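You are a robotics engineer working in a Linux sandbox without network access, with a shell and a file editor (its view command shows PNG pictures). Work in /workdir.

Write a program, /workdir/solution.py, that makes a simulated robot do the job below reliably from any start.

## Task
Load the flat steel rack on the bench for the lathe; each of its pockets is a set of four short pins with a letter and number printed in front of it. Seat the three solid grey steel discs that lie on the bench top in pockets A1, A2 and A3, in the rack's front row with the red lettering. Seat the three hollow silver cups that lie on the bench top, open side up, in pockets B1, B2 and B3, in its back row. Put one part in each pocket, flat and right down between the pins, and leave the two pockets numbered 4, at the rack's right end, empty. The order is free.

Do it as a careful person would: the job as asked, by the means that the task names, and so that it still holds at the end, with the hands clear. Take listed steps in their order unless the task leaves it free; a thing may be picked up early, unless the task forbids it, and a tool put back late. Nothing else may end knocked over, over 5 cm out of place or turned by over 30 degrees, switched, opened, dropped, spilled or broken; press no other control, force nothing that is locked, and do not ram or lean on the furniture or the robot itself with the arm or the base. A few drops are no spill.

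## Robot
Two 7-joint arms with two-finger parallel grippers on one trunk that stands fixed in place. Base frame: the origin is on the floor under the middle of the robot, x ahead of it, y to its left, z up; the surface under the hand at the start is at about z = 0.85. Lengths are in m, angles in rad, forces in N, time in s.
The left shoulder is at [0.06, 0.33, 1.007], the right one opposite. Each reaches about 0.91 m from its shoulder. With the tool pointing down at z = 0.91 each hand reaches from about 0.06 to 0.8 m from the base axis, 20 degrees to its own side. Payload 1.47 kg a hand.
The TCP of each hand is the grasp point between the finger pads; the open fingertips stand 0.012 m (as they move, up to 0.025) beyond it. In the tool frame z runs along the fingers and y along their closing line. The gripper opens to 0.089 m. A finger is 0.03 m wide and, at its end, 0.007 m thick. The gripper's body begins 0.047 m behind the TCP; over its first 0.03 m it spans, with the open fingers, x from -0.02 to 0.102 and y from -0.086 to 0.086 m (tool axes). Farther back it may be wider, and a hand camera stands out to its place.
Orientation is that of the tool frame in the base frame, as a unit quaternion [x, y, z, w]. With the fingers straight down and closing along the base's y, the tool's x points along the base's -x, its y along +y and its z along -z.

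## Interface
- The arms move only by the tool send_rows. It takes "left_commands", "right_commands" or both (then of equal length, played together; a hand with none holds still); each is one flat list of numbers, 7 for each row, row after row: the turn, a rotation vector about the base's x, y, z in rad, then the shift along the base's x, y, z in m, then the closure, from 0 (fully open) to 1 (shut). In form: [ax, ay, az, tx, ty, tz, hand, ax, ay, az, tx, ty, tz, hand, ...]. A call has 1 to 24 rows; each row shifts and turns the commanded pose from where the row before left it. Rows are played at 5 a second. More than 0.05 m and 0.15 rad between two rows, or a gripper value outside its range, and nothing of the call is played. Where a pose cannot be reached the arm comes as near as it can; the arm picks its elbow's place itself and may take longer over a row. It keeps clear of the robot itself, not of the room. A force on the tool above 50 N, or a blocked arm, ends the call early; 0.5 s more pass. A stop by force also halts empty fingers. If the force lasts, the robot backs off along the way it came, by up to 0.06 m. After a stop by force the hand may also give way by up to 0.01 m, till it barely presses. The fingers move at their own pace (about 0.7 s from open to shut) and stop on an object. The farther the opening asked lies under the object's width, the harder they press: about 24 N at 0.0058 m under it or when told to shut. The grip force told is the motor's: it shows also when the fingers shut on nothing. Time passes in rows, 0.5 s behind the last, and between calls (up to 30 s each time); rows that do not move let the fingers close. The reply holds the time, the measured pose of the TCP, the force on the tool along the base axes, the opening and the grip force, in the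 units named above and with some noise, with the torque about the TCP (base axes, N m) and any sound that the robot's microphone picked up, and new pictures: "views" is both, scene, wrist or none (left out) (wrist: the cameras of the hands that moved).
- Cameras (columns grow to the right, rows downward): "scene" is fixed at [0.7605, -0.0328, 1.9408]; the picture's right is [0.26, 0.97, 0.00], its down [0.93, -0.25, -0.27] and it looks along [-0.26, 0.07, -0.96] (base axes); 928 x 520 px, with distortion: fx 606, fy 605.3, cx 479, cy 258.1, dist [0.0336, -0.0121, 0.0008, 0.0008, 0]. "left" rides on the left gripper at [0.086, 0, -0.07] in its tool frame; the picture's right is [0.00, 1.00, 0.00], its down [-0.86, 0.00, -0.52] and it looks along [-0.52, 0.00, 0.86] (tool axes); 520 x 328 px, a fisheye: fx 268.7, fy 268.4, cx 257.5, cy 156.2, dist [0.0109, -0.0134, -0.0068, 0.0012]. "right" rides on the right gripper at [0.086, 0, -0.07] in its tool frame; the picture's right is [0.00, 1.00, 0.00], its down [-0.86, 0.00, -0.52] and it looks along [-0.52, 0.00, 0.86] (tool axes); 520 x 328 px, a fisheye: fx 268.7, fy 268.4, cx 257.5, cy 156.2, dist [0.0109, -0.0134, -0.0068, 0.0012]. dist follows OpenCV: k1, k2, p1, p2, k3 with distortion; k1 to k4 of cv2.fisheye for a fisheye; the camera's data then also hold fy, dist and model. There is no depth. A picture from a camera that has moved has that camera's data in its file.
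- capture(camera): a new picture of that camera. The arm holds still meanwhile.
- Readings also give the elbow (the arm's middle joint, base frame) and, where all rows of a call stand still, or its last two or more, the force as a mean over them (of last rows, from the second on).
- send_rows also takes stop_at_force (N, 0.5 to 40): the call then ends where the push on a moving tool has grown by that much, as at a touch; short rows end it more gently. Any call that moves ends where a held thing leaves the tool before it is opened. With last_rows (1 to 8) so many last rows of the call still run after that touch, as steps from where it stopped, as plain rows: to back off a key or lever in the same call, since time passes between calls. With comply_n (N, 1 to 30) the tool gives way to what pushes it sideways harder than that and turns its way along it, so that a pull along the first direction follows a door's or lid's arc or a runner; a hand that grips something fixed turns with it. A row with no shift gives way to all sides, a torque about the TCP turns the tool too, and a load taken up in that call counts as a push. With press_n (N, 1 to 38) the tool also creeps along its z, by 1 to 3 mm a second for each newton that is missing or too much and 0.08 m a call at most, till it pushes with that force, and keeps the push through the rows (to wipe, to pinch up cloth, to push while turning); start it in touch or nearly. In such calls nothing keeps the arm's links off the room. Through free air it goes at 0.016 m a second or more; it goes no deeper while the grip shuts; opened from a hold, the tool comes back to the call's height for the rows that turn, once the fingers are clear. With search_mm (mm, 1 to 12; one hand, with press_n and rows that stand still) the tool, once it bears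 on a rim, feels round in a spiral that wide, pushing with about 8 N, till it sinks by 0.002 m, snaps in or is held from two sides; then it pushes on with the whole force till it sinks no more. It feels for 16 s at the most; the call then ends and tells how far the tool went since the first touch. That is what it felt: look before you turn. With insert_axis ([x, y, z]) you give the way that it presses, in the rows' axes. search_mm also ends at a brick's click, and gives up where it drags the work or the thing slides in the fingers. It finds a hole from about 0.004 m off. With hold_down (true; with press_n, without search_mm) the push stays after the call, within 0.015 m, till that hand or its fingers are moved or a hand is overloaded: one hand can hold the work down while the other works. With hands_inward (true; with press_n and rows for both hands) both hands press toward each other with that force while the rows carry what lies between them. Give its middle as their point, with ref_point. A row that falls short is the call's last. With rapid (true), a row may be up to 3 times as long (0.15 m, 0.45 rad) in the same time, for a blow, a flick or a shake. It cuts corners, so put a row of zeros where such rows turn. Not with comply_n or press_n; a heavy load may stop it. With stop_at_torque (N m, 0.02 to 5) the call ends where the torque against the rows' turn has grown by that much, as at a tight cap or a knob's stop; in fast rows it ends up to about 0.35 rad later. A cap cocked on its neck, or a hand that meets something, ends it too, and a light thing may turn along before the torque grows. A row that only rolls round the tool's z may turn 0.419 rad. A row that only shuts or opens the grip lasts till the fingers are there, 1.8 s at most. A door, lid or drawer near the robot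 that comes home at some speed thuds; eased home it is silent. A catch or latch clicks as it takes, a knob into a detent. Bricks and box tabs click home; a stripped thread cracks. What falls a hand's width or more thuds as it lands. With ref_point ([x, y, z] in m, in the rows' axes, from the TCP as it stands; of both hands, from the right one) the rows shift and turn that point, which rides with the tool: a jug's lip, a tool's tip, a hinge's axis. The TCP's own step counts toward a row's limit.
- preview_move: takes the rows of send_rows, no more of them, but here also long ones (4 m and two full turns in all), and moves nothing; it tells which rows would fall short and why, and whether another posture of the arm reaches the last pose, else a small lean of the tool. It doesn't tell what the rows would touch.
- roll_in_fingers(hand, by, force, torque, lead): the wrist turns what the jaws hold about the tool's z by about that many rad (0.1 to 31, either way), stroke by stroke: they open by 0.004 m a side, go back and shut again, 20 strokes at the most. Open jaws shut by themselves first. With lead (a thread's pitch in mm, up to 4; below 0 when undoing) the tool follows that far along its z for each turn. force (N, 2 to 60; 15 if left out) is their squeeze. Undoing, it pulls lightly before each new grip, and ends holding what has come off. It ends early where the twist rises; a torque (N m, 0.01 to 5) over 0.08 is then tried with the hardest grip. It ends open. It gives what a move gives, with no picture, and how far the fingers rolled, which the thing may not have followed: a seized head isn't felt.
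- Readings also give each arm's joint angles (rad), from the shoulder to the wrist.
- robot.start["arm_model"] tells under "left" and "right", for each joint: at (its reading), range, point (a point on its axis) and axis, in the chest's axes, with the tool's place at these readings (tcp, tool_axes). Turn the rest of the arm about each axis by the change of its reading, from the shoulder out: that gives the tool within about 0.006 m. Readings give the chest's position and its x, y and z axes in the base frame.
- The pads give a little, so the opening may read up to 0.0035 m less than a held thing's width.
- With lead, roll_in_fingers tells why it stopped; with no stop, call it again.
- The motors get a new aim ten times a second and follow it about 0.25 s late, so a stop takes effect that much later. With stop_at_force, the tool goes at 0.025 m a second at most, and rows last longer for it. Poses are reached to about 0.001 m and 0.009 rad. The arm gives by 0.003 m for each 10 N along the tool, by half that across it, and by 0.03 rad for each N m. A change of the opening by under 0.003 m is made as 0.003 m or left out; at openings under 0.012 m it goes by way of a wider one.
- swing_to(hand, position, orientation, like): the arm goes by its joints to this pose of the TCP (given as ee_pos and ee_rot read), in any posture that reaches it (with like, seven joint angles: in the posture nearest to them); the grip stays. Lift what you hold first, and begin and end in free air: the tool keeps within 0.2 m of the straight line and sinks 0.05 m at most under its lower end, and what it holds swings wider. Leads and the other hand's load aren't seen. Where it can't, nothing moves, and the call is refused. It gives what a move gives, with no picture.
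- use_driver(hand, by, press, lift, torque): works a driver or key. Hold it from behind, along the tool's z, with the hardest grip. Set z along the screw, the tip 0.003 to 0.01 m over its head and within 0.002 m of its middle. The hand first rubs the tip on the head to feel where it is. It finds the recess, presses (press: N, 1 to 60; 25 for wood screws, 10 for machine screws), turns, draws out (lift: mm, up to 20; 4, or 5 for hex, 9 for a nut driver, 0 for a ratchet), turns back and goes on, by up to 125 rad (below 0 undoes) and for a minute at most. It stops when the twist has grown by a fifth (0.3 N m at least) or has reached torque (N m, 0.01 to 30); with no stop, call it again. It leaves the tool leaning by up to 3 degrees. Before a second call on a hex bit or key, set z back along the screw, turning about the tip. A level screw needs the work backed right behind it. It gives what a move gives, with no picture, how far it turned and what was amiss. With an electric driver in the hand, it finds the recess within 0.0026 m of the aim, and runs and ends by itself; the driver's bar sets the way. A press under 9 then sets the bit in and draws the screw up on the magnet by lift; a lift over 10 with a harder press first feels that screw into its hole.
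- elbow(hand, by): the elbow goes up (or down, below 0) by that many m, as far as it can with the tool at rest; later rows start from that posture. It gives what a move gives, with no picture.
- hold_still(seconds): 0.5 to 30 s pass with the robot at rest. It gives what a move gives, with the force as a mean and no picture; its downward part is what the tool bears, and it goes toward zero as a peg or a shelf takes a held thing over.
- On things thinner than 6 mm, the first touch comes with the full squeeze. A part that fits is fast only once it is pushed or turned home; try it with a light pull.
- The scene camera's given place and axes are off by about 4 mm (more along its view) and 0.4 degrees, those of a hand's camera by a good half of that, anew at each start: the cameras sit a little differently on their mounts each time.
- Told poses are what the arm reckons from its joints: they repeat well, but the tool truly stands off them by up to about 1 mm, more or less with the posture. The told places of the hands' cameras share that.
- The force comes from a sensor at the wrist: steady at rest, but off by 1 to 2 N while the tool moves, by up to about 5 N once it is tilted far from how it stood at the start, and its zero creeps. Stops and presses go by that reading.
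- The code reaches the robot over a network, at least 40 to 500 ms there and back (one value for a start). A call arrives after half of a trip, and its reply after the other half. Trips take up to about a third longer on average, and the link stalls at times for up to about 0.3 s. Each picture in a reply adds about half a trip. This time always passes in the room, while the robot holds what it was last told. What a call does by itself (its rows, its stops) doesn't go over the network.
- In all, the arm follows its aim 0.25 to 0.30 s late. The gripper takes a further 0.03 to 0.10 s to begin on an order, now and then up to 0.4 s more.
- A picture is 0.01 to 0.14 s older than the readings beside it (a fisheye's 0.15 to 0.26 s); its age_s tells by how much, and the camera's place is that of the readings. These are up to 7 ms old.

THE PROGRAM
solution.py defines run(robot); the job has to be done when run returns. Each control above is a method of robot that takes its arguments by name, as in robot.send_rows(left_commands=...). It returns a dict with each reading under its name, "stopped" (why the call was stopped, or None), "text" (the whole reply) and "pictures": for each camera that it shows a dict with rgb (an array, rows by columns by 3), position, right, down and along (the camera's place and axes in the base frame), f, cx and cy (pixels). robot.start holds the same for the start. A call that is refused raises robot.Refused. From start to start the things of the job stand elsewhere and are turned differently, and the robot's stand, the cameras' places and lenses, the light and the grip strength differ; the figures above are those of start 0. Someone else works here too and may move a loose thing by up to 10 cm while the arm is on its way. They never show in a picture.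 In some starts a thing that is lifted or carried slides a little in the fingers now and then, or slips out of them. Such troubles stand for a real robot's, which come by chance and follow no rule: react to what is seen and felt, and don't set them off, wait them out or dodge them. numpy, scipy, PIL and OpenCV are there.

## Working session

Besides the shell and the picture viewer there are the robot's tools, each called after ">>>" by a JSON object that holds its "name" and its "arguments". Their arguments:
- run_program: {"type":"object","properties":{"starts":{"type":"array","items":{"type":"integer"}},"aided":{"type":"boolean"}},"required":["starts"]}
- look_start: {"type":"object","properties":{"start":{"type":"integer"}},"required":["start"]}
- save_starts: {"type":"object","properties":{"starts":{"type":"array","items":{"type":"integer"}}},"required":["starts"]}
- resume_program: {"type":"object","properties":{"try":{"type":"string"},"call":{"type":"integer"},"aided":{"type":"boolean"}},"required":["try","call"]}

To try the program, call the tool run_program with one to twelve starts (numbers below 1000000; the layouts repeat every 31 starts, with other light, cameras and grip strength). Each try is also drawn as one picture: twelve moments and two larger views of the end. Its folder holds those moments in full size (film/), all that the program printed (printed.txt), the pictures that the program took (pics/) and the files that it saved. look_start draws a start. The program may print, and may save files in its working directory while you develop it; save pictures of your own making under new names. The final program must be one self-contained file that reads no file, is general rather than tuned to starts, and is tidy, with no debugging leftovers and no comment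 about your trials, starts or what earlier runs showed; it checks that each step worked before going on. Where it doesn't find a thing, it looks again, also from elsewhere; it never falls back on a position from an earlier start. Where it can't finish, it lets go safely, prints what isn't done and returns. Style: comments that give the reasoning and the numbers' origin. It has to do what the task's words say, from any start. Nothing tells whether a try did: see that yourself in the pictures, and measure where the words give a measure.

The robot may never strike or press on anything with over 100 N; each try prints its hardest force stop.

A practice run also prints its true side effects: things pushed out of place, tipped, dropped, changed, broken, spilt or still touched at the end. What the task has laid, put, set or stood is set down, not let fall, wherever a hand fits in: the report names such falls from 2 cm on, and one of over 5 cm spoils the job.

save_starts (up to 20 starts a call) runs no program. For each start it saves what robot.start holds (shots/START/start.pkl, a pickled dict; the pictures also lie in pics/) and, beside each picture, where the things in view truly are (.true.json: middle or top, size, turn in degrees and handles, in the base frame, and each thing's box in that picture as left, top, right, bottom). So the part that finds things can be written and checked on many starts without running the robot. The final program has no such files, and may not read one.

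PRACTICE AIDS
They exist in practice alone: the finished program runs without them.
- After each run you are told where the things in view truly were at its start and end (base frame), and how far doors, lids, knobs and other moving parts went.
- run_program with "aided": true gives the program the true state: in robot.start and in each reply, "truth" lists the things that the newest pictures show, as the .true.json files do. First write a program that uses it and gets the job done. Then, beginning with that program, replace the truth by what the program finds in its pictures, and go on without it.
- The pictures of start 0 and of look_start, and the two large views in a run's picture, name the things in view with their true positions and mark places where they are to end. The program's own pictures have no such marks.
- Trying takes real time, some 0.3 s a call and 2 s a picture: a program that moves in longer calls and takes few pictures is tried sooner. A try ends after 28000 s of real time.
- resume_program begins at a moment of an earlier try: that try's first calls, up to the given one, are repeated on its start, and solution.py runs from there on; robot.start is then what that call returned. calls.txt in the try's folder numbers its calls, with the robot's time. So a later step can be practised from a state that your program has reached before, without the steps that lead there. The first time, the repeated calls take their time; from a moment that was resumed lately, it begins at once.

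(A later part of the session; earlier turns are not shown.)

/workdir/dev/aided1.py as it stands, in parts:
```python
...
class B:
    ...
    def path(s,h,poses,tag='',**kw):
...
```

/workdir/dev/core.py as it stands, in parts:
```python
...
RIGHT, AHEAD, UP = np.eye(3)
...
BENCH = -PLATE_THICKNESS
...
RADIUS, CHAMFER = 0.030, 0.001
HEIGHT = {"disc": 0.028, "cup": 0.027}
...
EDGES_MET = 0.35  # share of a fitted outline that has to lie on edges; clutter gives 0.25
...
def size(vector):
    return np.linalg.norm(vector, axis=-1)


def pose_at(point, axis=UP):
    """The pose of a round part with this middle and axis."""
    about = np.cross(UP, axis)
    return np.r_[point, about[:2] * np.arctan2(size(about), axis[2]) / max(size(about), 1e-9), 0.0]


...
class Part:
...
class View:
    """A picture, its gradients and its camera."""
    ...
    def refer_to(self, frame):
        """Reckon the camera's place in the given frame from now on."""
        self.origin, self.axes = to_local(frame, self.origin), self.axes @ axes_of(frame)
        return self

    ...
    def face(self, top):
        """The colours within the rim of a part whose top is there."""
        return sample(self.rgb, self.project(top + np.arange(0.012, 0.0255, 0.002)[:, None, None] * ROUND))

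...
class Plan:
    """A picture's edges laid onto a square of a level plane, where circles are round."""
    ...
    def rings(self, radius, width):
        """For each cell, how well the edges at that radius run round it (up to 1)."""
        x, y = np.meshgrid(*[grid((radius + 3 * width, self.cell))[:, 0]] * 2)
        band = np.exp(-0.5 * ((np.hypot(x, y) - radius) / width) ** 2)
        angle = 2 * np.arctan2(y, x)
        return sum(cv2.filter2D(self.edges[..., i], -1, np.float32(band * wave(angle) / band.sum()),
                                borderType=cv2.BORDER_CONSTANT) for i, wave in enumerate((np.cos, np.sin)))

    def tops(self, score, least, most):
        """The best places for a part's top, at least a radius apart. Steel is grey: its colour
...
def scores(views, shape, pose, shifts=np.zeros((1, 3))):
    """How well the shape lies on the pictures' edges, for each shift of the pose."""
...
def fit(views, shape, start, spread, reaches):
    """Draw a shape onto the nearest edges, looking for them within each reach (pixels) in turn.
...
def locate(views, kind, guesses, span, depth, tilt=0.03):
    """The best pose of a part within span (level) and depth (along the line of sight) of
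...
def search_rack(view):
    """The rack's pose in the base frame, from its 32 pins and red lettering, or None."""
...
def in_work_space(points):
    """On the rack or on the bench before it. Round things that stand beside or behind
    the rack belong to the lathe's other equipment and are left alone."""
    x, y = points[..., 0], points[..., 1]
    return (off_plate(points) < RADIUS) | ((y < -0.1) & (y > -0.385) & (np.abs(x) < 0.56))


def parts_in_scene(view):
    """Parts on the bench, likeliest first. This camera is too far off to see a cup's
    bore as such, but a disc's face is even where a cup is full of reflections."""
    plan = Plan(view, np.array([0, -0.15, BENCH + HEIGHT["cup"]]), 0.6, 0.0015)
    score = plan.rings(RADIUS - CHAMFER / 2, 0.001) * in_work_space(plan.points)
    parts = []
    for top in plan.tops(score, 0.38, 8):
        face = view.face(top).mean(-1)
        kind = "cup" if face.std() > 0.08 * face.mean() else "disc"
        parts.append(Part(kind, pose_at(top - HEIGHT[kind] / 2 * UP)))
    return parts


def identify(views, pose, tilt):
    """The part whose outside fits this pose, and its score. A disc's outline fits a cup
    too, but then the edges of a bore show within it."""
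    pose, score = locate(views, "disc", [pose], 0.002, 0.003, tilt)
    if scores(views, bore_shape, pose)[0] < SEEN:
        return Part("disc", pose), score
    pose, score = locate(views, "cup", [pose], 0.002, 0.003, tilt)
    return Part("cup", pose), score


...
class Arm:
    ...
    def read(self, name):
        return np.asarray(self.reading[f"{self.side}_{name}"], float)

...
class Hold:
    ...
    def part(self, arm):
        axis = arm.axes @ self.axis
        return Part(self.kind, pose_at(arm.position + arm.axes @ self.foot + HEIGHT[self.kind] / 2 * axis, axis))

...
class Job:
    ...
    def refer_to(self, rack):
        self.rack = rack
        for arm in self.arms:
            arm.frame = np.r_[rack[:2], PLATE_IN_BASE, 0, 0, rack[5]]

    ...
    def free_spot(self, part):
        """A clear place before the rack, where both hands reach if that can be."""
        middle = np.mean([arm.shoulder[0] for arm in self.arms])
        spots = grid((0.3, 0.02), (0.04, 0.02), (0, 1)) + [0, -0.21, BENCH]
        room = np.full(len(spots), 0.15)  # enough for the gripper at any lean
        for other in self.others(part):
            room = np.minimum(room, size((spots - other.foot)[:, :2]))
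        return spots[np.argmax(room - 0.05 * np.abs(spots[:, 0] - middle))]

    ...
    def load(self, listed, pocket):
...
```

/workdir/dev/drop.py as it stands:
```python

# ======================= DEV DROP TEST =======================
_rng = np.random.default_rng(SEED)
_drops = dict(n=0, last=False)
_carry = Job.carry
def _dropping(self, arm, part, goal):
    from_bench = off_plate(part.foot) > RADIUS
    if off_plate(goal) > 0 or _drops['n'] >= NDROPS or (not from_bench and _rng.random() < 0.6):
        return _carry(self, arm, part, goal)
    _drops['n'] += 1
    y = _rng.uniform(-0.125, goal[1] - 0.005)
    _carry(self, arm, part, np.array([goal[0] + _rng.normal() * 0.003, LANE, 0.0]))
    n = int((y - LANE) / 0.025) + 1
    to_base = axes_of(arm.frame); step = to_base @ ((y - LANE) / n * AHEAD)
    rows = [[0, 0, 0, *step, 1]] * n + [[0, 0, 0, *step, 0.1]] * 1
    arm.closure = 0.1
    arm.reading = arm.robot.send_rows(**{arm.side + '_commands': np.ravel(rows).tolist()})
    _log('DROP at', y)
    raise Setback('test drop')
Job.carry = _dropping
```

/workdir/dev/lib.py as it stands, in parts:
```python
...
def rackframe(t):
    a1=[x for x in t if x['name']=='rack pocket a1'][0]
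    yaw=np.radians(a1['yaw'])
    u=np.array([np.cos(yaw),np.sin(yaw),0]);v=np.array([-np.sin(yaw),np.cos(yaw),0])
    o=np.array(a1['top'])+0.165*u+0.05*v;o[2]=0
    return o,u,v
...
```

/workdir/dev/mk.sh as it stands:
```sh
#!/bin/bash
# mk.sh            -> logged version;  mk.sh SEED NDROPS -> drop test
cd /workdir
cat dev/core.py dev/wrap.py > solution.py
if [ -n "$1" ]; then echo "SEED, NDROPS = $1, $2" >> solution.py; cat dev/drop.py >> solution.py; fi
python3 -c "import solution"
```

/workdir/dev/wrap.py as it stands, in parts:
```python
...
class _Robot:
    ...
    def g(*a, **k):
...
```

```bash
cd /workdir; grep -v "   rows" runs/009_start1/log.txt | cut -c1-220 | head -130; grep -A400 "lay on\|read_end" runs/009_start1/log.txt | grep -m1 -B32 "SETBACK" | cut -c1-220
```

```text
[0 0.0] search_rack [  714.   -102.1   864.5    -0.     -0.  -1575.7] (4.4s)
[6 121.2] search_rack [  713.3  -101.9   866.6    -0.     -0.  -1575.9] (3.9s)
[6 121.2] parts_in_scene cup [-141.  -165.     1.5] t[0. 0.] <cup err [-1.   0.   0.5] tilt 0>; cup [-301.5 -165.     1.5] t[0. 0.] <cup err [-1.5  0.   0.5] tilt 0>; disc [ 168. -159.    1.] t[0. 0.] <disc err [-2. -1. 
[6 121.2] survey ended (10.0s)
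[10 129.9] parts_in_scene cup [-141.  -165.     1.5] t[0. 0.] <cup err [-1.   0.   0.5] tilt 0>; cup [-301.5 -165.     1.5] t[0. 0.] <cup err [-1.5  0.   0.5] tilt 0>; disc [ 169.5 -159.     1. ] t[0. 0.] <disc err [-0.5
[14 139.8] look #3 right [  60.5 -104.9  129.1] (0.1s)
[14 139.8] fit_rack [ 0.5  3.1  3.6  1.2 -1.   6. ] (2.4s)
[18 146.9] look #4 right [ 167.7 -213.9  130.8] (0.1s)
[18 146.9] flat_parts 0.95 disc [ 170.1 -158.3    2. ] t[0. 0.] <disc err [ 0.1 -0.3  0. ] tilt 0>; 0.75 disc [ 105.9 -242.2    2. ] t[0. 0.] <disc err [0.9 0.8 0. ] tilt 0> (0.4s)
[24 161.9] look #5 left [ -60.7 -104.6  130.7] (0.1s)
[24 161.9] fit_rack [-1.7  3.2  2.8  0.3  0.1  6.3] (1.7s)
[28 169.2] look #6 left [-406.  -217.2  131.1] (0.1s)
[28 169.2] flat_parts 0.93 cup [-300.7 -164.     1.6] t[0. 0.] <cup err [-0.7  1.   0.6] tilt 0>; 0.96 disc [-405.9 -161.7    2. ] t[0. 0.] <disc err [0.1 1.3 0. ] tilt 0> (0.4s)
[34 181.5] look #7 right [ 105.6 -299.1  130.6] (0.1s)
[34 181.5] flat_parts 0.85 disc [ 105.2 -242.1    2. ] t[0. 0.] <disc err [0.2 0.9 0. ] tilt 0> (0.4s)
[37 185.5] look #8 right [   0.4 -215.3  129.8] (0.1s)
[37 185.5] flat_parts none (0.3s)
[40 189.0] look #9 right [ -50.3 -239.7  129.3] (0.1s)
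[43 192.1] look #10 right [  49.7 -240.1  130.5] (0.1s)
[43 192.1] stray_part disc [  16.4 -145.8   17.5] t[91.8  5.3] <cup err [-0.6  0.2 -0.5] tilt 90> (22.3s)
[47 220.4] look #11 right [  16.3 -146.2   89.5] (0.1s)
[47 220.4] locate 0.69 disc [  16.6 -145.4   17.6] t[-87.5  -5.9] <cup err [-0.4  0.6 -0.4] tilt 90> (0.0s)
[48 222.2] read_end cup [  16.4 -145.8   17.5] t[91.8  5.3] <cup err [-0.6  0.2 -0.5] tilt 90> (0.2s)
[48 222.2] search ended (31.0s)
[48 222.2] next_move =========== cup [  16.4 -145.8   17.5] t[91.8  5.3] <cup err [-0.6  0.2 -0.5] tilt 90> -> B3 (0.0s)
[51 226.3] look #12 right [  16.  -200.6  130. ] (0.1s)
[51 226.3] flat_parts none (0.3s)
[54 229.5] look #13 right [ -33.5 -225.4  129.5] (0.1s)
[57 232.7] look #14 right [  66.6 -225.9  130.3] (0.1s)
[57 232.7] stray_part disc [  16.7 -146.4   17.2] t[90.7  6.1] <cup err [-0.3 -0.4 -0.8] tilt 90> (13.6s)
[61 251.6] look #15 right [  16.7 -146.4   89.4] (0.1s)
[61 251.6] locate 0.73 disc [  16.9 -149.1   15.1] t[-89.3  -5.8] <cup err [-0.1 -3.1 -2.9] tilt 90> (0.0s)
[62 253.3] read_end cup [  16.7 -146.4   17.2] t[90.7  6.1] <cup err [-0.3 -0.4 -0.8] tilt 90> (0.2s)
[62 253.3] plan_grip heading 0.07 z [ -6.   88.  -47.1] offset [ 0.7 -9.7  5.2] (0.0s)
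[66 259.8] look #16 right [  18.3 -156.2   64.8] (0.1s)
[66 259.8] locate 0.62 cup [  16.2 -146.9   17.8] t[90.3  6.4] <cup err [-0.8 -0.9 -0.2] tilt 90> (0.1s)
[69 262.7] look #17 right [  17.1 -156.5   64.5] (0.1s)
[69 262.7] locate 0.62 cup [  16.6 -146.8   15.9] t[89.3  6.5] <cup err [-0.4 -0.8 -2.1] tilt 90> (0.1s)
[72 267.1] look #18 right [  16.6 -156.2   22.3] (0.1s)
[72 267.1] locate 0.68 cup [  16.7 -147.    16.7] t[90.   7.1] <cup err [-0.3 -1.  -1.3] tilt 90> (0.2s)
[75 272.8] free_spot [ 300. -250.  -12.] (0.0s)
[85 292.3] look #19 right [ 297.9 -308.8  129.2] (0.1s)
[85 292.3] flat_parts 0.93 cup [ 301.3 -249.7    1.7] t[0. 0.] <cup err [-0.7 -0.7  0.7] tilt 0> (0.4s)
[85 292.3] SETBACK load the cup lay on its side and has to be laid flat first
[85 292.3] next_move =========== cup [-141.  -165.     1.5] t[0. 0.] <cup err [-1.   0.   0.5] tilt 0> -> B2 (0.0s)
[88 297.7] look #20 right [-140.5 -219.8  130.5] (0.1s)
[88 297.7] flat_parts 0.80 cup [-140.3 -165.5    1.6] t[0. 0.] <cup err [-0.3 -0.5  0.6] tilt 0> (0.3s)
[88 297.7] plan_grip heading -0.00 z [  0.   34.3 -93.9] offset [ 0. -5. 15.] (0.3s)
[92 302.9] look #21 right [-139.9 -170.8   58.9] (0.1s)
[92 302.9] locate 0.78 cup [-139.8 -165.7    0.3] t[0.4 0. ] <cup err [ 0.2 -0.7 -0.7] tilt 0> (0.2s)
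[95 306.0] look #22 right [-139.9 -170.9   58.1] (0.1s)
[95 306.0] locate 0.80 cup [-140.1 -166.     0.4] t[0.9 0.3] <cup err [-0.1 -1.  -0.6] tilt 0> (0.1s)
[98 310.5] look #23 right [-140.  -170.3   17.1] (0.1s)
[98 310.5] locate 0.76 cup [-139.7 -165.8    0.7] t[0.9 0.2] <cup err [ 0.3 -0.8 -0.3] tilt 0> (0.5s)
[104 320.7] look #24 right [-56.   47.   59.9] (0.1s)
[104 320.7] locate 0.72 cup [-52.8  50.7  39.8] t[-0.3  1. ] <cup err [ 0.2 -1.3 -1.2] tilt 1> (3.9s)
[104 320.7] fit_rack [ 0.3 -0.6 -1.1  1.2  1.2  0. ] (0.0s)
[107 327.4] look #25 right [-57.3  45.5  56.6] (0.1s)
[107 327.4] locate 0.73 cup [-54.2  49.4  36.8] t[0.1 0.7] <cup err [ 0.8 -0.6 -1.2] tilt 0> (1.2s)
[107 327.4] fit_rack [ 0.4 -0.6 -1.   1.4  1.9 -0.4] (0.0s)
[111 335.6] look #26 right [-57.1  45.2  32.2] (0.1s)
[111 335.6] locate 0.75 cup [-53.9  48.6  11.8] t[-0.1  0.4] <cup err [ 0.1 -1.4 -2.2] tilt 0> (1.6s)
[111 335.6] fit_rack [ 0.4 -0.9 -1.   1.1  1.5 -0.2] (0.0s)
[115 342.2] look #27 right [-57.3  44.7  74. ] (0.1s)
[115 342.2] locate 0.72 cup [-53.9  49.3  11.9] t[-0.2 -0.1] <cup err [ 0.1 -0.7 -1.1] tilt 0> (0.0s)
[115 342.2] load ended (9.0s)
[115 342.2] next_move =========== cup [-300.7 -164.     1.6] t[0. 0.] <cup err [-0.7  1.   0.6] tilt 0> -> B1 (0.0s)
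[122 357.7] look #28 left [-301.5 -219.3  129.8] (0.1s)
[122 357.7] flat_parts 0.91 disc [-405.6 -161.9    2.1] t[0. 0.] <disc err [0.4 1.1 0.1] tilt 0>; 0.75 cup [-300.7 -165.9    1.6] t[0. 0.] <cup err [-0.7 -0.9  0.6] tilt 0> (0.4s)
[122 357.7] plan_grip heading -0.00 z [  0.   34.3 -93.9] offset [ 0. -5. 15.] (0.4s)
[126 363.0] look #29 left [-300.6 -171.5   58.2] (0.1s)
[126 363.0] locate 0.77 cup [-300.6 -164.5    0.8] t[ 0.1 -0. ] <cup err [-0.6  0.5 -0.2] tilt 0> (0.4s)
[129 366.1] look #30 left [-301.3 -169.6   58.3] (0.1s)
[129 366.1] locate 0.81 cup [-300.6 -164.8    0.1] t[0.6 0.2] <cup err [-0.6  0.2 -0.9] tilt 0> (0.1s)
[132 370.6] look #31 left [-300.1 -169.5   16.8] (0.1s)
[132 370.6] locate 0.75 cup [-300.3 -164.8    0.8] t[0.6 0.2] <cup err [-0.3  0.2 -0.2] tilt 0> (0.3s)
[138 380.9] look #32 left [-164.4   45.9   60.6] (0.1s)
[138 380.9] locate 0.76 cup [-164.8   50.1   44.7] t[-0.8  0.4] <cup err [ 0.2  0.1 -1.3] tilt 1> (1.6s)
[138 380.9] fit_rack [ 0.5  0.1 -0.2  0.9 -0.4 -0.2] (0.0s)
[142 390.1] look #33 left [-164.1   46.4   28.8] (0.1s)
[142 390.1] locate 0.72 cup [-164.6   50.9   12.4] t[-0.3  0.5] <cup err [ 0.4 -0.1 -1.6] tilt 0> (1.7s)
[142 390.1] fit_rack [ 0.4  0.  -0.7  0.5  0.2 -0.3] (0.0s)
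[146 396.3] look #34 left [-164.1   45.8   70.4] (0.1s)
[146 396.3] locate 0.74 cup [-164.5   49.1   11.4] t[0.4 0.9] <cup err [ 0.5 -0.9 -1.6] tilt 0> (0.1s)
[146 396.3] load ended (5.6s)
[146 396.3] next_move =========== cup [ 301.3 -249.7    1.7] t[0. 0.] <cup err [-0.7 -0.7  0.7] tilt 0> -> B3 (0.0s)
[153 412.2] look #35 right [ 301.4 -304.8  129.9] (0.1s)
[153 412.2] flat_parts 0.89 cup [ 302.1 -249.7    1.6] t[0. 0.] <cup err [ 0.1 -0.7  0.6] tilt 0> (0.3s)
[153 412.2] plan_grip heading -0.00 z [  0.   34.3 -93.9] offset [ 0. -5. 15.] (0.2s)
[157 417.4] look #36 right [ 302.  -255.4   58.5] (0.1s)
[157 417.4] locate 0.75 cup [ 302.6 -249.5    1.1] t[ 0.3 -0.5] <cup err [ 0.6 -0.5  0.1] tilt 0> (0.8s)
[160 421.0] look #37 right [ 301.8 -254.1   58.2] (0.1s)
[160 421.0] locate 0.79 cup [ 302.4 -249.6    0.9] t[ 0.4 -0.6] <cup err [ 0.4 -0.6 -0.1] tilt 0> (0.1s)
[163 425.6] look #38 right [ 303.4 -255.    17.1] (0.1s)
[163 425.6] locate 0.78 cup [ 302.4 -250.4    0.8] t[ 0.7 -0.2] <cup err [ 0.4 -1.4 -0.2] tilt 0> (0.3s)
[169 437.2] look #39 right [55.9 45.5 60.8] (0.1s)
[169 437.2] locate 0.72 cup [59.2 50.5 44. ] t[-0.4  0.1] <cup err [ 0.2 -1.5 -1. ] tilt 0> (2.6s)
[169 437.2] fit_rack [ 0.3 -0.5 -0.8  1.4  0.4 -0.7] (0.0s)
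[171 441.4] Traceback (most recent call last):
  File "solution.py", line 1256, in run
    try: _run(_Robot(robot))
         ~~~~^^^^^^^^^^^^^^^
  File "solution.py", line 1170, in run
    job.work()
    ~~~~~~~~^^
  File "solution.py", line 1153, in work
    self.fill(kind)
    ~~~~~~~~~^^^^^^
  File "solution.py", line 1143, in fill
    self.load(*self.next_move(kind))
    ~~~~~~~~~^^^^^^^^^^^^^^^^^^^^^^^
  File "solution.py", line 1227, in g
    try: r = f(*a, **k)
             ~^^^^^^^^^
  File "solution.py", line 1110, in load
    self.seat(arm, part, pocket)
    ~~~~~~~~~^^^^^^^^^^^^^^^^^^^
  File "solution.py", line 1064, in seat
    rack = self.sight(arm, part)
  File "solution.py", line 1041, in sight
    view = arm.look()
  File "solution.py", line 1227, in g
    try: r = f(*a, **k)
             ~^^^^^^^^^
  File "solution.py", line 691, in look
    self.rest()
    ~~~~~~~~~^^
  File "solution.py", line 687, in rest
    self.reading = self.robot.hold_still(seconds=0.5)
                   ~~~~~~~~~~~~~~~~~~~~~^^^^^^^^^^^^^
[57 232.7] look #14 right [  66.6 -225.9  130.3] (0.1s)
[57 232.7] stray_part disc [  16.7 -146.4   17.2] t[90.7  6.1] <cup err [-0.3 -0.4 -0.8] tilt 90> (13.6s)
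[58 248.2]    rows right 3  [0.5696, -0.1186, 0.9917] q [ 0.1  0.   0.4  2.  -0.2  0.8  0.6] F [-0.2, 0.0, -0.3] 0.0763 0.2 
[59 250.2]    rows right 5  [0.5699, -0.119, 0.9514] q [ 0.1  0.5  0.4  1.4 -0.1  1.4  0.4] F [-0.6, -0.3, -0.3] 0.0763 0.1 
[61 251.6] look #15 right [  16.7 -146.4   89.4] (0.1s)
[61 251.6] locate 0.73 disc [  16.9 -149.1   15.1] t[-89.3  -5.8] <cup err [-0.1 -3.1 -2.9] tilt 90> (0.0s)
[62 253.3]    rows right 2  [0.5698, -0.1195, 0.9921] q [ 0.1  0.5  0.4  1.3 -0.1  1.5  0.4] F [-0.3, -0.2, -0.1] 0.0763 0.0 
[62 253.3] read_end cup [  16.7 -146.4   17.2] t[90.7  6.1] <cup err [-0.3 -0.4 -0.8] tilt 90> (0.2s)
[62 253.3] plan_grip heading 0.07 z [ -6.   88.  -47.1] offset [ 0.7 -9.7  5.2] (0.0s)
[63 256.1]    rows right 10  [0.56, -0.1193, 0.9919] q [-0.2 -0.1  0.6  2.3 -2.1  0.3  2.3] F [0.7, -0.7, -0.4] 0.0763 0.0 
[64 258.6]    rows right 4  [0.5601, -0.1209, 0.9267] q [-0.1  0.   0.6  2.4 -2.3  0.5  2.5] F [0.4, -0.2, -0.7] 0.0763 0.1 
[66 259.8] look #16 right [  18.3 -156.2   64.8] (0.1s)
[66 259.8] locate 0.62 cup [  16.2 -146.9   17.8] t[90.3  6.4] <cup err [-0.8 -0.9 -0.2] tilt 90> (0.1s)
[67 261.4]    rows right 1  [0.5597, -0.1193, 0.9266] q [-0.1  0.   0.6  2.4 -2.3  0.5  2.5] F [0.4, -0.4, -0.4] 0.0763 0.2 
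[69 262.7] look #17 right [  17.1 -156.5   64.5] (0.1s)
[69 262.7] locate 0.62 cup [  16.6 -146.8   15.9] t[89.3  6.5] <cup err [-0.4 -0.8 -2.1] tilt 90> (0.1s)
[70 265.9]    rows right 9 {'stop_at_force': 6.0} [0.56, -0.1188, 0.884] q [-0.1  0.2  0.6  2.4 -2.4  0.6  2.6] F [0.4, -0.1, -0.3] 0.0763 0.0 
[72 267.1] look #18 right [  16.6 -156.2   22.3] (0.1s)
[72 267.1] locate 0.68 cup [  16.7 -147.    16.7] t[90.   7.1] <cup err [-0.3 -1.  -1.3] tilt 90> (0.2s)
[73 269.7]    rows right 1  [0.5596, -0.1188, 0.8845] q [-0.1  0.2  0.6  2.4 -2.4  0.6  2.6] F [0.6, -0.3, -0.4] 0.0601 27.0 
[74 271.5]    rows right 5 {'stop_at_force': 25} [0.5591, -0.1195, 0.9036] q [-0.1  0.1  0.6  2.4 -2.3  0.5  2.5] F [0.4, -0.2, -4.0] 0.0601 26.6 
[75 272.8] free_spot [ 300. -250.  -12.] (0.0s)
[76 275.0]    rows right 3  [0.5592, -0.1189, 0.9288] q [-0.1  0.   0.6  2.4 -2.2  0.5  2.5] F [0.4, -0.3, -3.6] 0.0601 27.0 
[77 278.5]    rows right 12  [0.4654, -0.4007, 0.9171] q [ 0.2  0.  -0.3  2.1 -0.   1.2 -0.1] F [-0.6, 0.0, -2.9] 0.0601 27.1 
[78 281.5]    rows right 11 {'stop_at_force': 6.0} [0.465, -0.4018, 0.8856] q [ 0.1  0.1 -0.3  2.2 -0.   1.1 -0.2] F [-0.4, 0.0, -2.5] 0.0601 26.6 
[79 285.0]    rows right 13 {'stop_at_force': 6.0} [0.4661, -0.4016, 0.875] q [ 0.1  0.1 -0.3  2.2 -0.   1.1 -0.2] F [0.0, -0.1, 0.0] 0.0601 27.0 
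[80 286.2]    rows right 1  [0.4654, -0.401, 0.874] q [ 0.1  0.1 -0.3  2.2 -0.   1.1 -0.2] F [-0.1, 0.1, 0.3] 0.0763 0.0 
[81 287.9]    rows right 4  [0.4653, -0.4019, 0.9159] q [ 0.1  0.  -0.3  2.1 -0.   1.2 -0.1] F [-0.5, -0.2, -0.2] 0.0763 0.1 
[82 289.2]    rows right 3  [0.4654, -0.4017, 0.9931] q [ 0.1 -0.  -0.3  2.  -0.   1.4 -0.1] F [-0.1, 0.0, 0.1] 0.0763 0.1 
[83 291.1]    rows right 5  [0.4073, -0.4007, 0.9914] q [ 0.1 -0.7 -0.3  2.7 -0.2  0.8 -0.1] F [0.3, 0.0, -0.2] 0.0763 0.1 
[85 292.3] look #19 right [ 297.9 -308.8  129.2] (0.1s)
[85 292.3] flat_parts 0.93 cup [ 301.3 -249.7    1.7] t[0. 0.] <cup err [-0.7 -0.7  0.7] tilt 0> (0.4s)
[85 292.3] SETBACK load the cup lay on its side and has to be laid flat first
```

View /workdir/runs/009_start1/film.png

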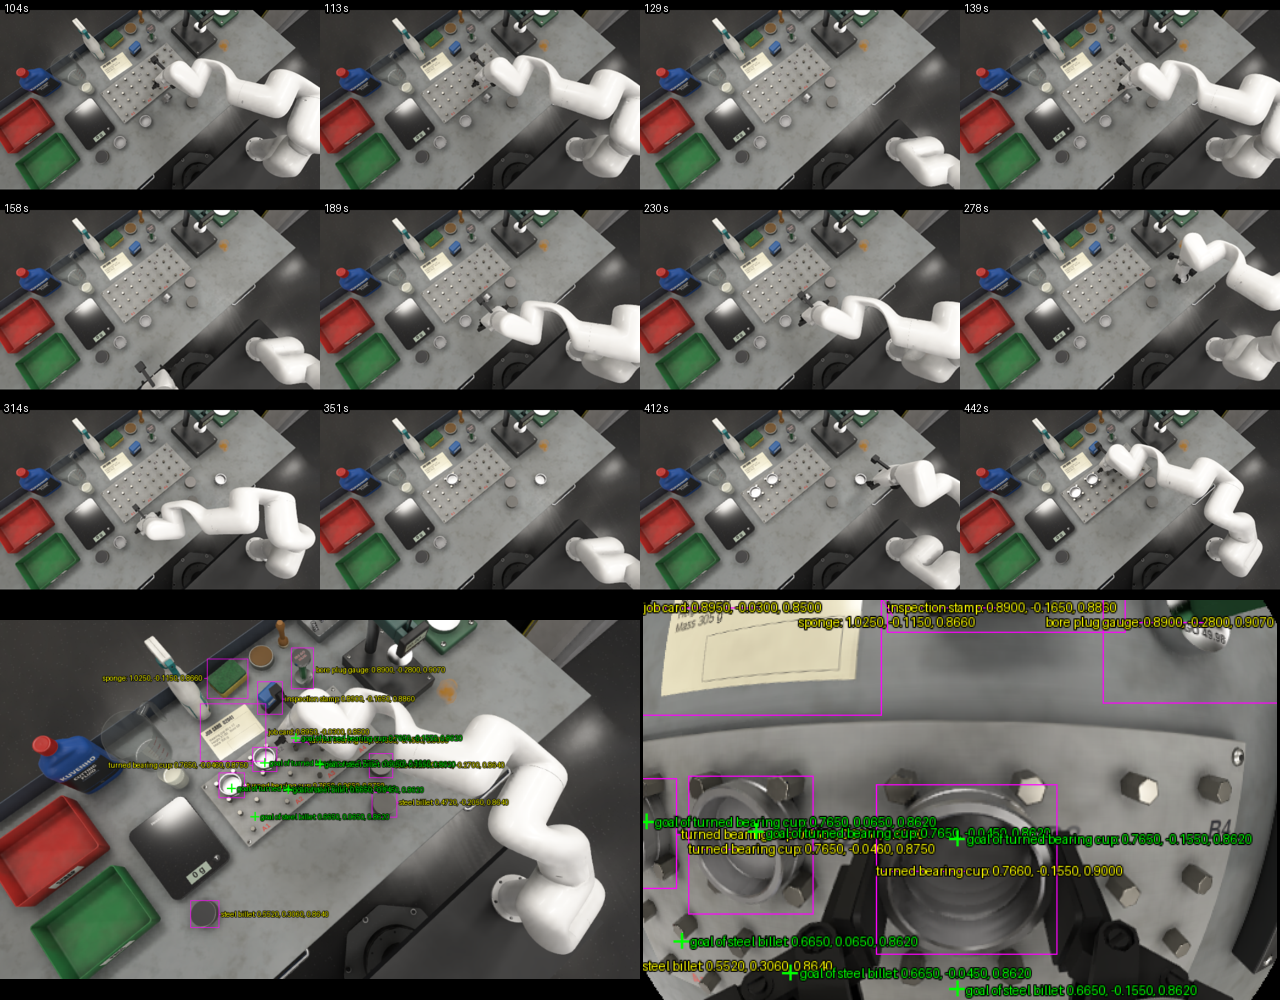

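```bash
cd /workdir; export OMP_NUM_THREADS=1 OPENBLAS_NUM_THREADS=1; cat > dev/t_scene3.py <<'EOF'
import sys,time,pickle,os; sys.path.insert(0,'dev')
from core import *
from lib import load,rackframe
np.set_printoptions(precision=2,suppress=True,linewidth=220)
C=pickle.load(open('dev/racks.pkl','rb')) if os.path.exists('dev/racks.pkl') else {}
rows=[]
for s in range(40):
    d,t=load(s);o,u,v_=rackframe(t)
    v=View(d['pictures']['scene'])
    if s not in C: C[s]=search_rack(v);pickle.dump(C,open('dev/racks.pkl','wb'))
    v.refer_to(C[s])
    plan = Plan(v, np.array([0, -0.15, BENCH + HEIGHT["cup"]]), 0.6, 0.0015)
    score = plan.rings(RADIUS - CHAMFER / 2, 0.001) * in_work_space(plan.points)
    for rank,top in enumerate(plan.tops(score,0.3,10)):
        sc=score.ravel()[size(plan.points-top).argmin()]
        f=v.face(top);g=f.mean(-1)
        tt=[(k['name'][0],np.linalg.norm((np.array(k['centre'])-o)@np.array([u,v_]).T-top[:2])) for k in t if k['name'] in('steel billet','turned bearing cup')]
        k,e=min(tt,key=lambda a:a[1])
        pose=pose_at(top-0.0135*UP)
        p2,s2=locate([v],'disc',[pose],0.004,0.0,0.001) if 0 else (pose,0)
        p3,sh=fit([v],disc_shape,pose,[0.003,0.003,1e-4,1e-4,1e-4,1],[2,1.5,1.5])
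        f3=v.face(p3[:3]+0.0135*UP).mean(-1)
        rows.append((s,k if e<0.02 else 'X',rank,top[0],top[1],e*1000,sc,np.percentile(np.ptp(f,axis=-1)/g,90),g.std()/g.mean(),scores([v],disc_shape,p3)[0],sh,scores([v],bore_shape,p3)[0],f3.std()/f3.mean(),f3[:5].std()/f3[:5].mean()))
pickle.dump(rows,open('dev/rows.pkl','wb'))
for k in 'stX':
    A=np.array([r[5:] for r in rows if r[1]==k]);print(k,len(A),'e ring sat90 std score share bore std3 std3in');print(np.percentile(A,[0,2,10,50,90,98,100],axis=0))
EOF
python3 dev/t_scene3.py
```

```text
s 120 e ring sat90 std score share bore std3 std3in
[[0.   0.43 0.01 0.   0.36 0.4  0.13 0.   0.  ]
 [0.   0.46 0.02 0.01 0.52 0.48 0.18 0.01 0.01]
 [0.5  0.6  0.03 0.01 0.72 0.66 0.29 0.01 0.01]
 [1.47 0.78 0.07 0.02 0.84 0.83 0.47 0.02 0.02]
 [2.76 0.88 0.12 0.06 0.92 0.92 0.63 0.06 0.04]
 [6.07 0.91 0.16 0.13 0.94 0.94 0.75 0.13 0.09]
 [9.01 0.93 0.18 0.39 0.94 0.95 0.8  0.38 0.39]]
t 119 e ring sat90 std score share bore std3 std3in
[[0.   0.49 0.01 0.08 0.52 0.52 0.24 0.08 0.05]
 [0.   0.54 0.01 0.09 0.59 0.57 0.43 0.09 0.06]
 [0.26 0.68 0.02 0.1  0.69 0.72 0.52 0.1  0.07]
 [1.   0.94 0.05 0.15 0.89 0.83 0.75 0.15 0.11]
 [2.12 0.97 0.1  0.23 0.96 0.98 0.85 0.23 0.2 ]
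 [3.24 0.97 0.12 0.27 0.98 0.99 0.92 0.27 0.26]
 [9.   0.98 0.15 0.3  0.99 1.   0.93 0.3  0.27]]
X 148 e ring sat90 std score share bore std3 std3in
[[ 23.06   0.3    0.02   0.01   0.21   0.07  -0.01   0.01   0.01]
 [ 29.02   0.31   0.02   0.02   0.22   0.11   0.03   0.02   0.02]
 [ 63.45   0.33   0.04   0.09   0.27   0.14   0.13   0.09   0.08]
 [130.73   0.39   0.08   0.18   0.37   0.23   0.31   0.18   0.16]
 [287.34   0.59   0.27   0.61   0.55   0.35   0.5    0.61   0.59]
 [310.43   0.66   0.35   0.69   0.59   0.45   0.63   0.7    0.67]
 [428.66   0.69   0.44   0.8    0.67   0.52   0.67   0.77   0.78]]
```

```bash
cd /workdir; python3 - <<'EOF'
import pickle,numpy as np
R=pickle.load(open('dev/rows.pkl','rb'))
np.set_printoptions(precision=2,suppress=True,linewidth=220)
for name,key in (('ring',lambda r:r[6]),('share',lambda r:r[10]),('share+score',lambda r:r[9]+r[10])):
    bad=[s for s in range(40) if any(r[1]=='X' for r in sorted([r for r in R if r[0]==s],key=key,reverse=True)[:6])]
    print(name,bad)
for r in R:
    if r[1]=='X' and r[10]>0.4 or r[1]!='X' and r[10]<0.55 or (r[1]=='s' and r[12]>0.07) or (r[1]=='t' and r[12]<0.09): print(r[:3],np.array(r[3:]))
EOF
```

```text
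ring [10, 16, 24, 29, 31, 35, 37, 39]
share [37]
share+score [37]
(2, 'X', 6) [  0.11  -0.34 103.3    0.51   0.05   0.37   0.54   0.42   0.17   0.38   0.32]
(4, 's', 5) [-0.09 -0.27  3.35  0.46  0.11  0.04  0.59  0.5   0.31  0.04  0.04]
(5, 't', 3) [-0.3  -0.16  1.5   0.82  0.04  0.09  0.82  0.78  0.58  0.09  0.07]
(5, 's', 5) [-0.23 -0.35  2.06  0.57  0.08  0.13  0.74  0.71  0.18  0.13  0.1 ]
(7, 't', 0) [-0.14 -0.16  1.58  0.91  0.03  0.08  0.95  0.97  0.52  0.08  0.07]
(7, 's', 4) [-0.42 -0.33  6.73  0.55  0.05  0.1   0.59  0.4   0.22  0.11  0.07]
(7, 's', 5) [-0.15 -0.36  1.8   0.53  0.07  0.05  0.61  0.53  0.45  0.04  0.02]
(8, 's', 5) [ 0.27 -0.16  1.12  0.43  0.15  0.2   0.36  0.42  0.32  0.2   0.19]
(10, 's', 2) [-0.22 -0.2   1.    0.8   0.09  0.08  0.82  0.85  0.33  0.08  0.08]
(10, 't', 6) [-0.3  -0.17  3.    0.49  0.07  0.17  0.52  0.52  0.52  0.18  0.15]
(14, 'X', 8) [ 0.12 -0.34 64.73  0.5   0.04  0.66  0.38  0.45  0.23  0.67  0.66]
(15, 's', 4) [ 0.15 -0.32  1.    0.68  0.06  0.12  0.81  0.74  0.32  0.12  0.03]
(16, 't', 6) [-0.3  -0.16  0.    0.66  0.06  0.09  0.67  0.74  0.45  0.09  0.06]
(18, 'X', 6) [  0.09  -0.31 161.55   0.66   0.05   0.16   0.58   0.5    0.49   0.16   0.14]
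(18, 'X', 8) [ -0.52  -0.35 286.03   0.52   0.06   0.12   0.5    0.42   0.36   0.19   0.09]
(20, 's', 4) [-0.33 -0.26  2.69  0.79  0.06  0.07  0.89  0.51  0.59  0.07  0.06]
(24, 't', 0) [ 0.02 -0.16  0.5   0.95  0.05  0.08  0.96  0.99  0.72  0.08  0.05]
(24, 't', 1) [-0.14 -0.16  1.    0.95  0.05  0.09  0.9   0.8   0.62  0.09  0.06]
(24, 't', 6) [-0.29 -0.16  9.    0.55  0.06  0.11  0.59  0.53  0.24  0.11  0.1 ]
(25, 's', 5) [-0.02 -0.32  1.58  0.46  0.11  0.1   0.48  0.51  0.19  0.1   0.04]
(26, 'X', 7) [ -0.35  -0.33 170.29   0.58   0.07   0.38   0.61   0.52   0.38   0.42   0.11]
(33, 's', 5) [-0.05 -0.35  7.    0.55  0.04  0.04  0.68  0.46  0.37  0.04  0.01]
(35, 'X', 7) [ -0.39  -0.35 209.98   0.58   0.07   0.31   0.58   0.46   0.39   0.37   0.09]
(38, 's', 4) [-0.16 -0.36  2.5   0.65  0.02  0.1   0.72  0.61  0.46  0.09  0.03]
(38, 's', 5) [-0.42 -0.32  9.01  0.64  0.08  0.1   0.71  0.5   0.49  0.08  0.03]
(39, 's', 6) [-0.03 -0.35  2.12  0.45  0.04  0.39  0.46  0.59  0.21  0.38  0.39]
```

```bash
cd /workdir; export OMP_NUM_THREADS=1 OPENBLAS_NUM_THREADS=1; cat > dev/ed5.py <<'EOF'
s=open('dev/core.py').read()
def rep(a,b):
    global s
    assert s.count(a)==1,(s.count(a),a)
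    s=s.replace(a,b)
def between(a,b,new):
    global s
    i=s.index(a); j=s.index(b,i)
    s=s[:i]+new+s[j:]
between('def parts_in_scene(view):','def identify(','''def parts_in_scene(view):
    """Parts on the bench, likeliest first. This camera is too far off to be sure of a cup by
    its bore alone, but a disc's face is also even where a cup is full of reflections."""
    plan = Plan(view, np.array([0, -0.15, BENCH + HEIGHT["cup"]]), 0.6, 0.0015)
    found = []
    for top in plan.tops(plan.rings(RADIUS - CHAMFER / 2, 0.001) * in_work_space(plan.points), 0.38, 10):
        start, face = pose_at(top - HEIGHT["cup"] / 2 * UP), view.face(top).mean(-1)
        pose, share = fit([view], disc_shape, start, [0.003, 0.003, 1e-4, 1e-4, 1e-4, 1], [2, 1.5, 1.5])
        hollow = face.std() > 0.075 * face.mean() and scores([view], bore_shape, pose)[0] > 0.4
        if share > EDGES_MET:
            found.append((share, Part("cup" if hollow else "disc", pose)))
    return [part for _, part in sorted(found, key=lambda item: -item[0])]


''')
rep('''        room = np.full(len(spots), 0.15)  # enough for the gripper at any lean
''','''        room = np.full(len(spots), 0.15 if part.on_side else 0.11)  # all that the gripper needs
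''')
rep("room - 0.05 * np.abs(spots[:, 0] - middle)","room - 0.1 * np.abs(spots[:, 0] - middle)")
open('dev/core.py','w').write(s)
EOF
python3 dev/ed5.py; cat > dev/t_scene4.py <<'EOF'
import sys,time,pickle,os; sys.path.insert(0,'dev')
from core import *
from lib import load,rackframe
C=pickle.load(open('dev/racks.pkl','rb'))
for s in range(40):
    d,t=load(s);o,u,v_=rackframe(t)
    v=View(d['pictures']['scene']).refer_to(C[s]);out=[]
    for p in parts_in_scene(v):
        tt=[(k['name'][0],np.linalg.norm((np.array(k['centre'])-o)@np.array([u,v_]).T-p.pose[:2])) for k in t if k['name'] in('steel billet','turned bearing cup')]
        k,e=min(tt,key=lambda a:a[1])
        out.append(f"{'ok' if (k=='s')==(p.kind=='disc') else 'WRONG'}" if e<0.02 else f"X({p.pose[0]:.2f},{p.pose[1]:.2f})")
    if out!=['ok']*6: print(s,*out)
EOF
python3 dev/t_scene4.py; dev/mk.sh 3 5
```

```text
2 ok ok ok ok ok ok X(0.11,-0.34)
5 ok ok ok ok ok ok X(0.13,-0.36)
6 ok ok ok ok ok ok X(0.08,-0.22)
14 ok ok ok ok ok ok X(0.12,-0.34)
16 ok ok ok ok ok ok X(-0.38,-0.36)
18 ok ok ok ok ok ok X(0.09,-0.31) X(-0.52,-0.35)
24 ok ok ok ok ok WRONG
26 ok ok ok ok ok ok X(-0.35,-0.33) X(0.22,-0.38)
31 ok ok ok ok ok ok X(0.14,-0.36)
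35 ok ok ok ok ok ok X(-0.39,-0.35)
37 ok ok ok ok ok X(-0.02,-0.26)
38 ok ok ok ok WRONG WRONG X(-0.32,-0.31)
39 ok ok ok ok WRONG ok
```

>>> {"name": "run_program", "arguments": {"starts": [6,9], "aided": true}}

```text
start 6: the program ran to its end; ended at 664 s after 442 calls; force stops 0; side effects: none; picture: runs/010_start6/film.png
truly, at the start (base frame, m): turned bearing cup middle [0.601, -0.318, 0.863], turned -135.0 degrees; rack pocket b1 top [0.658, -0.566, 0.862], turned -135.0 degrees; turned bearing cup middle [0.488, -0.431, 0.863], turned -135.0 degrees; rack pocket b2 top [0.58, -0.643, 0.862], turned -135.0 degrees; turned bearing cup middle [0.375, -0.544, 0.863], turned -135.0 degrees; rack pocket b3 top [0.502, -0.721, 0.862], turned -135.0 degrees; steel billet middle [0.478, -0.243, 0.864], turned 81.0 degrees; rack pocket a1 top [0.587, -0.495, 0.862], turned -135.0 degrees; steel billet middle [0.355, -0.296, 0.864], turned 158.0 degrees; rack pocket a2 top [0.509, -0.573, 0.862], turned -135.0 degrees; steel billet middle [0.253, -0.396, 0.864], turned -16.0 degrees; rack pocket a3 top [0.431, -0.65, 0.862], turned -135.0 degrees; gauge plunger middle [0.251, -0.916, 1.06], slid to -0.0 (shut 0.0, open 0.08); parts scale tare button middle [0.668, -0.377, 0.869], slid to -0.0 (shut 0.0, open 0.002)
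truly, at the end (base frame, m): turned bearing cup middle [0.659, -0.566, 0.875], turned -135.0 degrees; rack pocket b1 top [0.658, -0.566, 0.862], turned -135.0 degrees; turned bearing cup middle [0.581, -0.644, 0.875], turned -149.0 degrees; rack pocket b2 top [0.58, -0.643, 0.862], turned -135.0 degrees; turned bearing cup middle [0.503, -0.721, 0.875], turned -111.0 degrees; rack pocket b3 top [0.502, -0.721, 0.862], turned -135.0 degrees; steel billet middle [0.588, -0.495, 0.876], turned 81.0 degrees; rack pocket a1 top [0.587, -0.495, 0.862], turned -135.0 degrees; steel billet middle [0.51, -0.573, 0.876], turned 164.0 degrees; rack pocket a2 top [0.509, -0.573, 0.862], turned -135.0 degrees; steel billet middle [0.432, -0.651, 0.876], turned 56.0 degrees; rack pocket a3 top [0.431, -0.65, 0.862], turned -135.0 degrees
truly, parts that move: gauge plunger slides from 0 (shut) to 80 (open) mm: -0 at the start, -0 to -0 on the way, -0 at the end; parts scale tare button slides from 0 (shut) to 2 (open) mm: -0 at the start, -0 to -0 on the way, -0 at the end; left bench drawer slides from 0 (shut) to 380 (open) mm: 0 at the start, 0 to 0 on the way, 0 at the end; right bench drawer slides from 0 (shut) to 380 (open) mm: 0 at the start, 0 to 0 on the way, 0 at the end; spray bottle trigger turns from 0 (shut) to 20 (open) degrees: -0 at the start, -0 to -0 on the way, -0 at the end
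Trying again: the cup is no longer where it was seen
Trying again: the right hand was stopped in row 5 (right hand): the held thing left the tool; the commanded pose is now the measured one
Trying again: the right hand was stopped in row 4 (right hand): the held thing left the tool; the commanded pose is now the measured one
Trying again: test drop
Trying again: the cup lay on its side and has to be laid flat first
Trying again: test drop
Trying again: test drop
All six parts are seated.

start 9: the program crashed; ended at 927 s after 520 calls; force stops 0; side effects: none; picture: runs/010_start9/film.png
truly, at the start (base frame, m): turned bearing cup middle [0.55, 0.1, 0.863], turned -90.0 degrees; rack pocket b1 top [0.765, -0.035, 0.862], turned -90.0 degrees; turned bearing cup middle [0.55, -0.06, 0.863], turned -90.0 degrees; rack pocket b2 top [0.765, -0.145, 0.862], turned -90.0 degrees; turned bearing cup middle [0.55, -0.22, 0.863], turned -90.0 degrees; rack pocket b3 top [0.765, -0.255, 0.862], turned -90.0 degrees; steel billet middle [0.468, 0.234, 0.864], turned 67.0 degrees; rack pocket a1 top [0.665, -0.035, 0.862], turned -90.0 degrees; steel billet middle [0.508, -0.368, 0.864], turned 74.0 degrees; rack pocket a2 top [0.665, -0.145, 0.862], turned -90.0 degrees; steel billet middle [0.475, -0.505, 0.864], turned -160.0 degrees; rack pocket a3 top [0.665, -0.255, 0.862], turned -90.0 degrees; parts scale tare button middle [0.639, 0.105, 0.869], slid to -0.0 (shut 0.0, open 0.002); left bench drawer middle [0.532, 0.176, 0.713], slid to 0.0 (shut 0.0, open 0.38); parts scale middle [0.725, 0.16, 0.859], turned -90.0 degrees
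truly, at the end (base frame, m): turned bearing cup middle [0.765, -0.035, 0.875], turned -110.0 degrees; rack pocket b1 top [0.765, -0.035, 0.862], turned -90.0 degrees; turned bearing cup middle [0.766, -0.145, 0.875], turned -87.0 degrees; rack pocket b2 top [0.765, -0.145, 0.862], turned -90.0 degrees; turned bearing cup middle [0.765, -0.255, 0.875], turned 27.0 degrees; rack pocket b3 top [0.765, -0.255, 0.862], turned -90.0 degrees; steel billet middle [0.468, 0.234, 0.864], turned 67.0 degrees; rack pocket a1 top [0.665, -0.035, 0.862], turned -90.0 degrees; steel billet middle [0.664, -0.145, 0.876], turned 73.0 degrees; rack pocket a2 top [0.665, -0.145, 0.862], turned -90.0 degrees; steel billet middle [0.665, -0.254, 0.876], turned -160.0 degrees; rack pocket a3 top [0.665, -0.255, 0.862], turned -90.0 degrees; parts scale tare button middle [0.639, 0.105, 0.869], slid to -0.0 (shut 0.0, open 0.002); parts scale middle [0.725, 0.16, 0.859], turned -90.0 degrees; pass tray middle [0.695, 0.405, 0.877], turned -90.0 degrees; coolant sample beaker middle [0.875, 0.06, 0.888], turned -90.0 degrees
truly, parts that move: parts scale tare button slides from 0 (shut) to 2 (open) mm: -0 at the start, -0 to -0 on the way, -0 at the end; left bench drawer slides from 0 (shut) to 380 (open) mm: 0 at the start, 0 to 0 on the way, 0 at the end; gauge plunger slides from 0 (shut) to 80 (open) mm: -0 at the start, -0 to -0 on the way, -0 at the end; right bench drawer slides from 0 (shut) to 380 (open) mm: 0 at the start, 0 to 0 on the way, 0 at the end
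Trying again: the cup is no longer where it was seen
Trying again: test drop
Trying again: test drop
Trying again: test drop
Trying again: test drop
Trying again: test drop
Trying again: the right hand was stopped in row 5 (right hand): the held thing left the tool; the commanded pose is now the measured one
Traceback (most recent call last):
  File "solution.py", line 1257, in run
    try: _run(_Robot(robot))
         ~~~~^^^^^^^^^^^^^^^
  File "solution.py", line 1171, in run
    job.work()
    ~~~~~~~~^^
  File "solution.py", line 1154, in work
    self.fill(kind)
    ~~~~~~~~~^^^^^^
  File "solution.py", line 1144, in fill
    self.load(*self.next_move(kind))
    ~~~~~~~~~^^^^^^^^^^^^^^^^^^^^^^^
  File "solution.py", line 1228, in g
    try: r = f(*a, **k)
             ~^^^^^^^^^
  File "solution.py", line 1104, in load
    self.pick(arm, part)
    ~~~~~~~~~^^^^^^^^^^^
  File "solution.py", line 1016, in pick
    arm.move(grip_place(), axes, 0.005, stop_at_force=TOUCH)
    ~~~~~~~~^^^^^^^^^^^^^^^^^^^^^^^^^^^^^^^^^^^^^^^^^^^^^^^^
  File "solution.py", line 648, in move
    stopped = self.send([(turn_between(a[1], b[1]), b[0] - a[0]) for a, b in zip(poses, poses[1:])], **options)
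  File "solution.py", line 623, in send
    self.reading = self.robot.send_rows(**{f"{self.side}_commands": some.ravel().tolist()}, **options)
                   ~~~~~~~~~~~~~~~~~~~~^^^^^^^^^^^^^^^^^^^^^^^^^^^^^^^^^^^^^^^^^^^^^^^^^^^^^^^^^^^^^^^
  File "solution.py", line 1211, in call
    if _L['calls'] > _L['limit']: raise RuntimeError('dev call limit')
                                  ^^^^^^^^^^^^^^^^^^^^^^^^^^^^^^^^^^^^
RuntimeError: dev call limit
```

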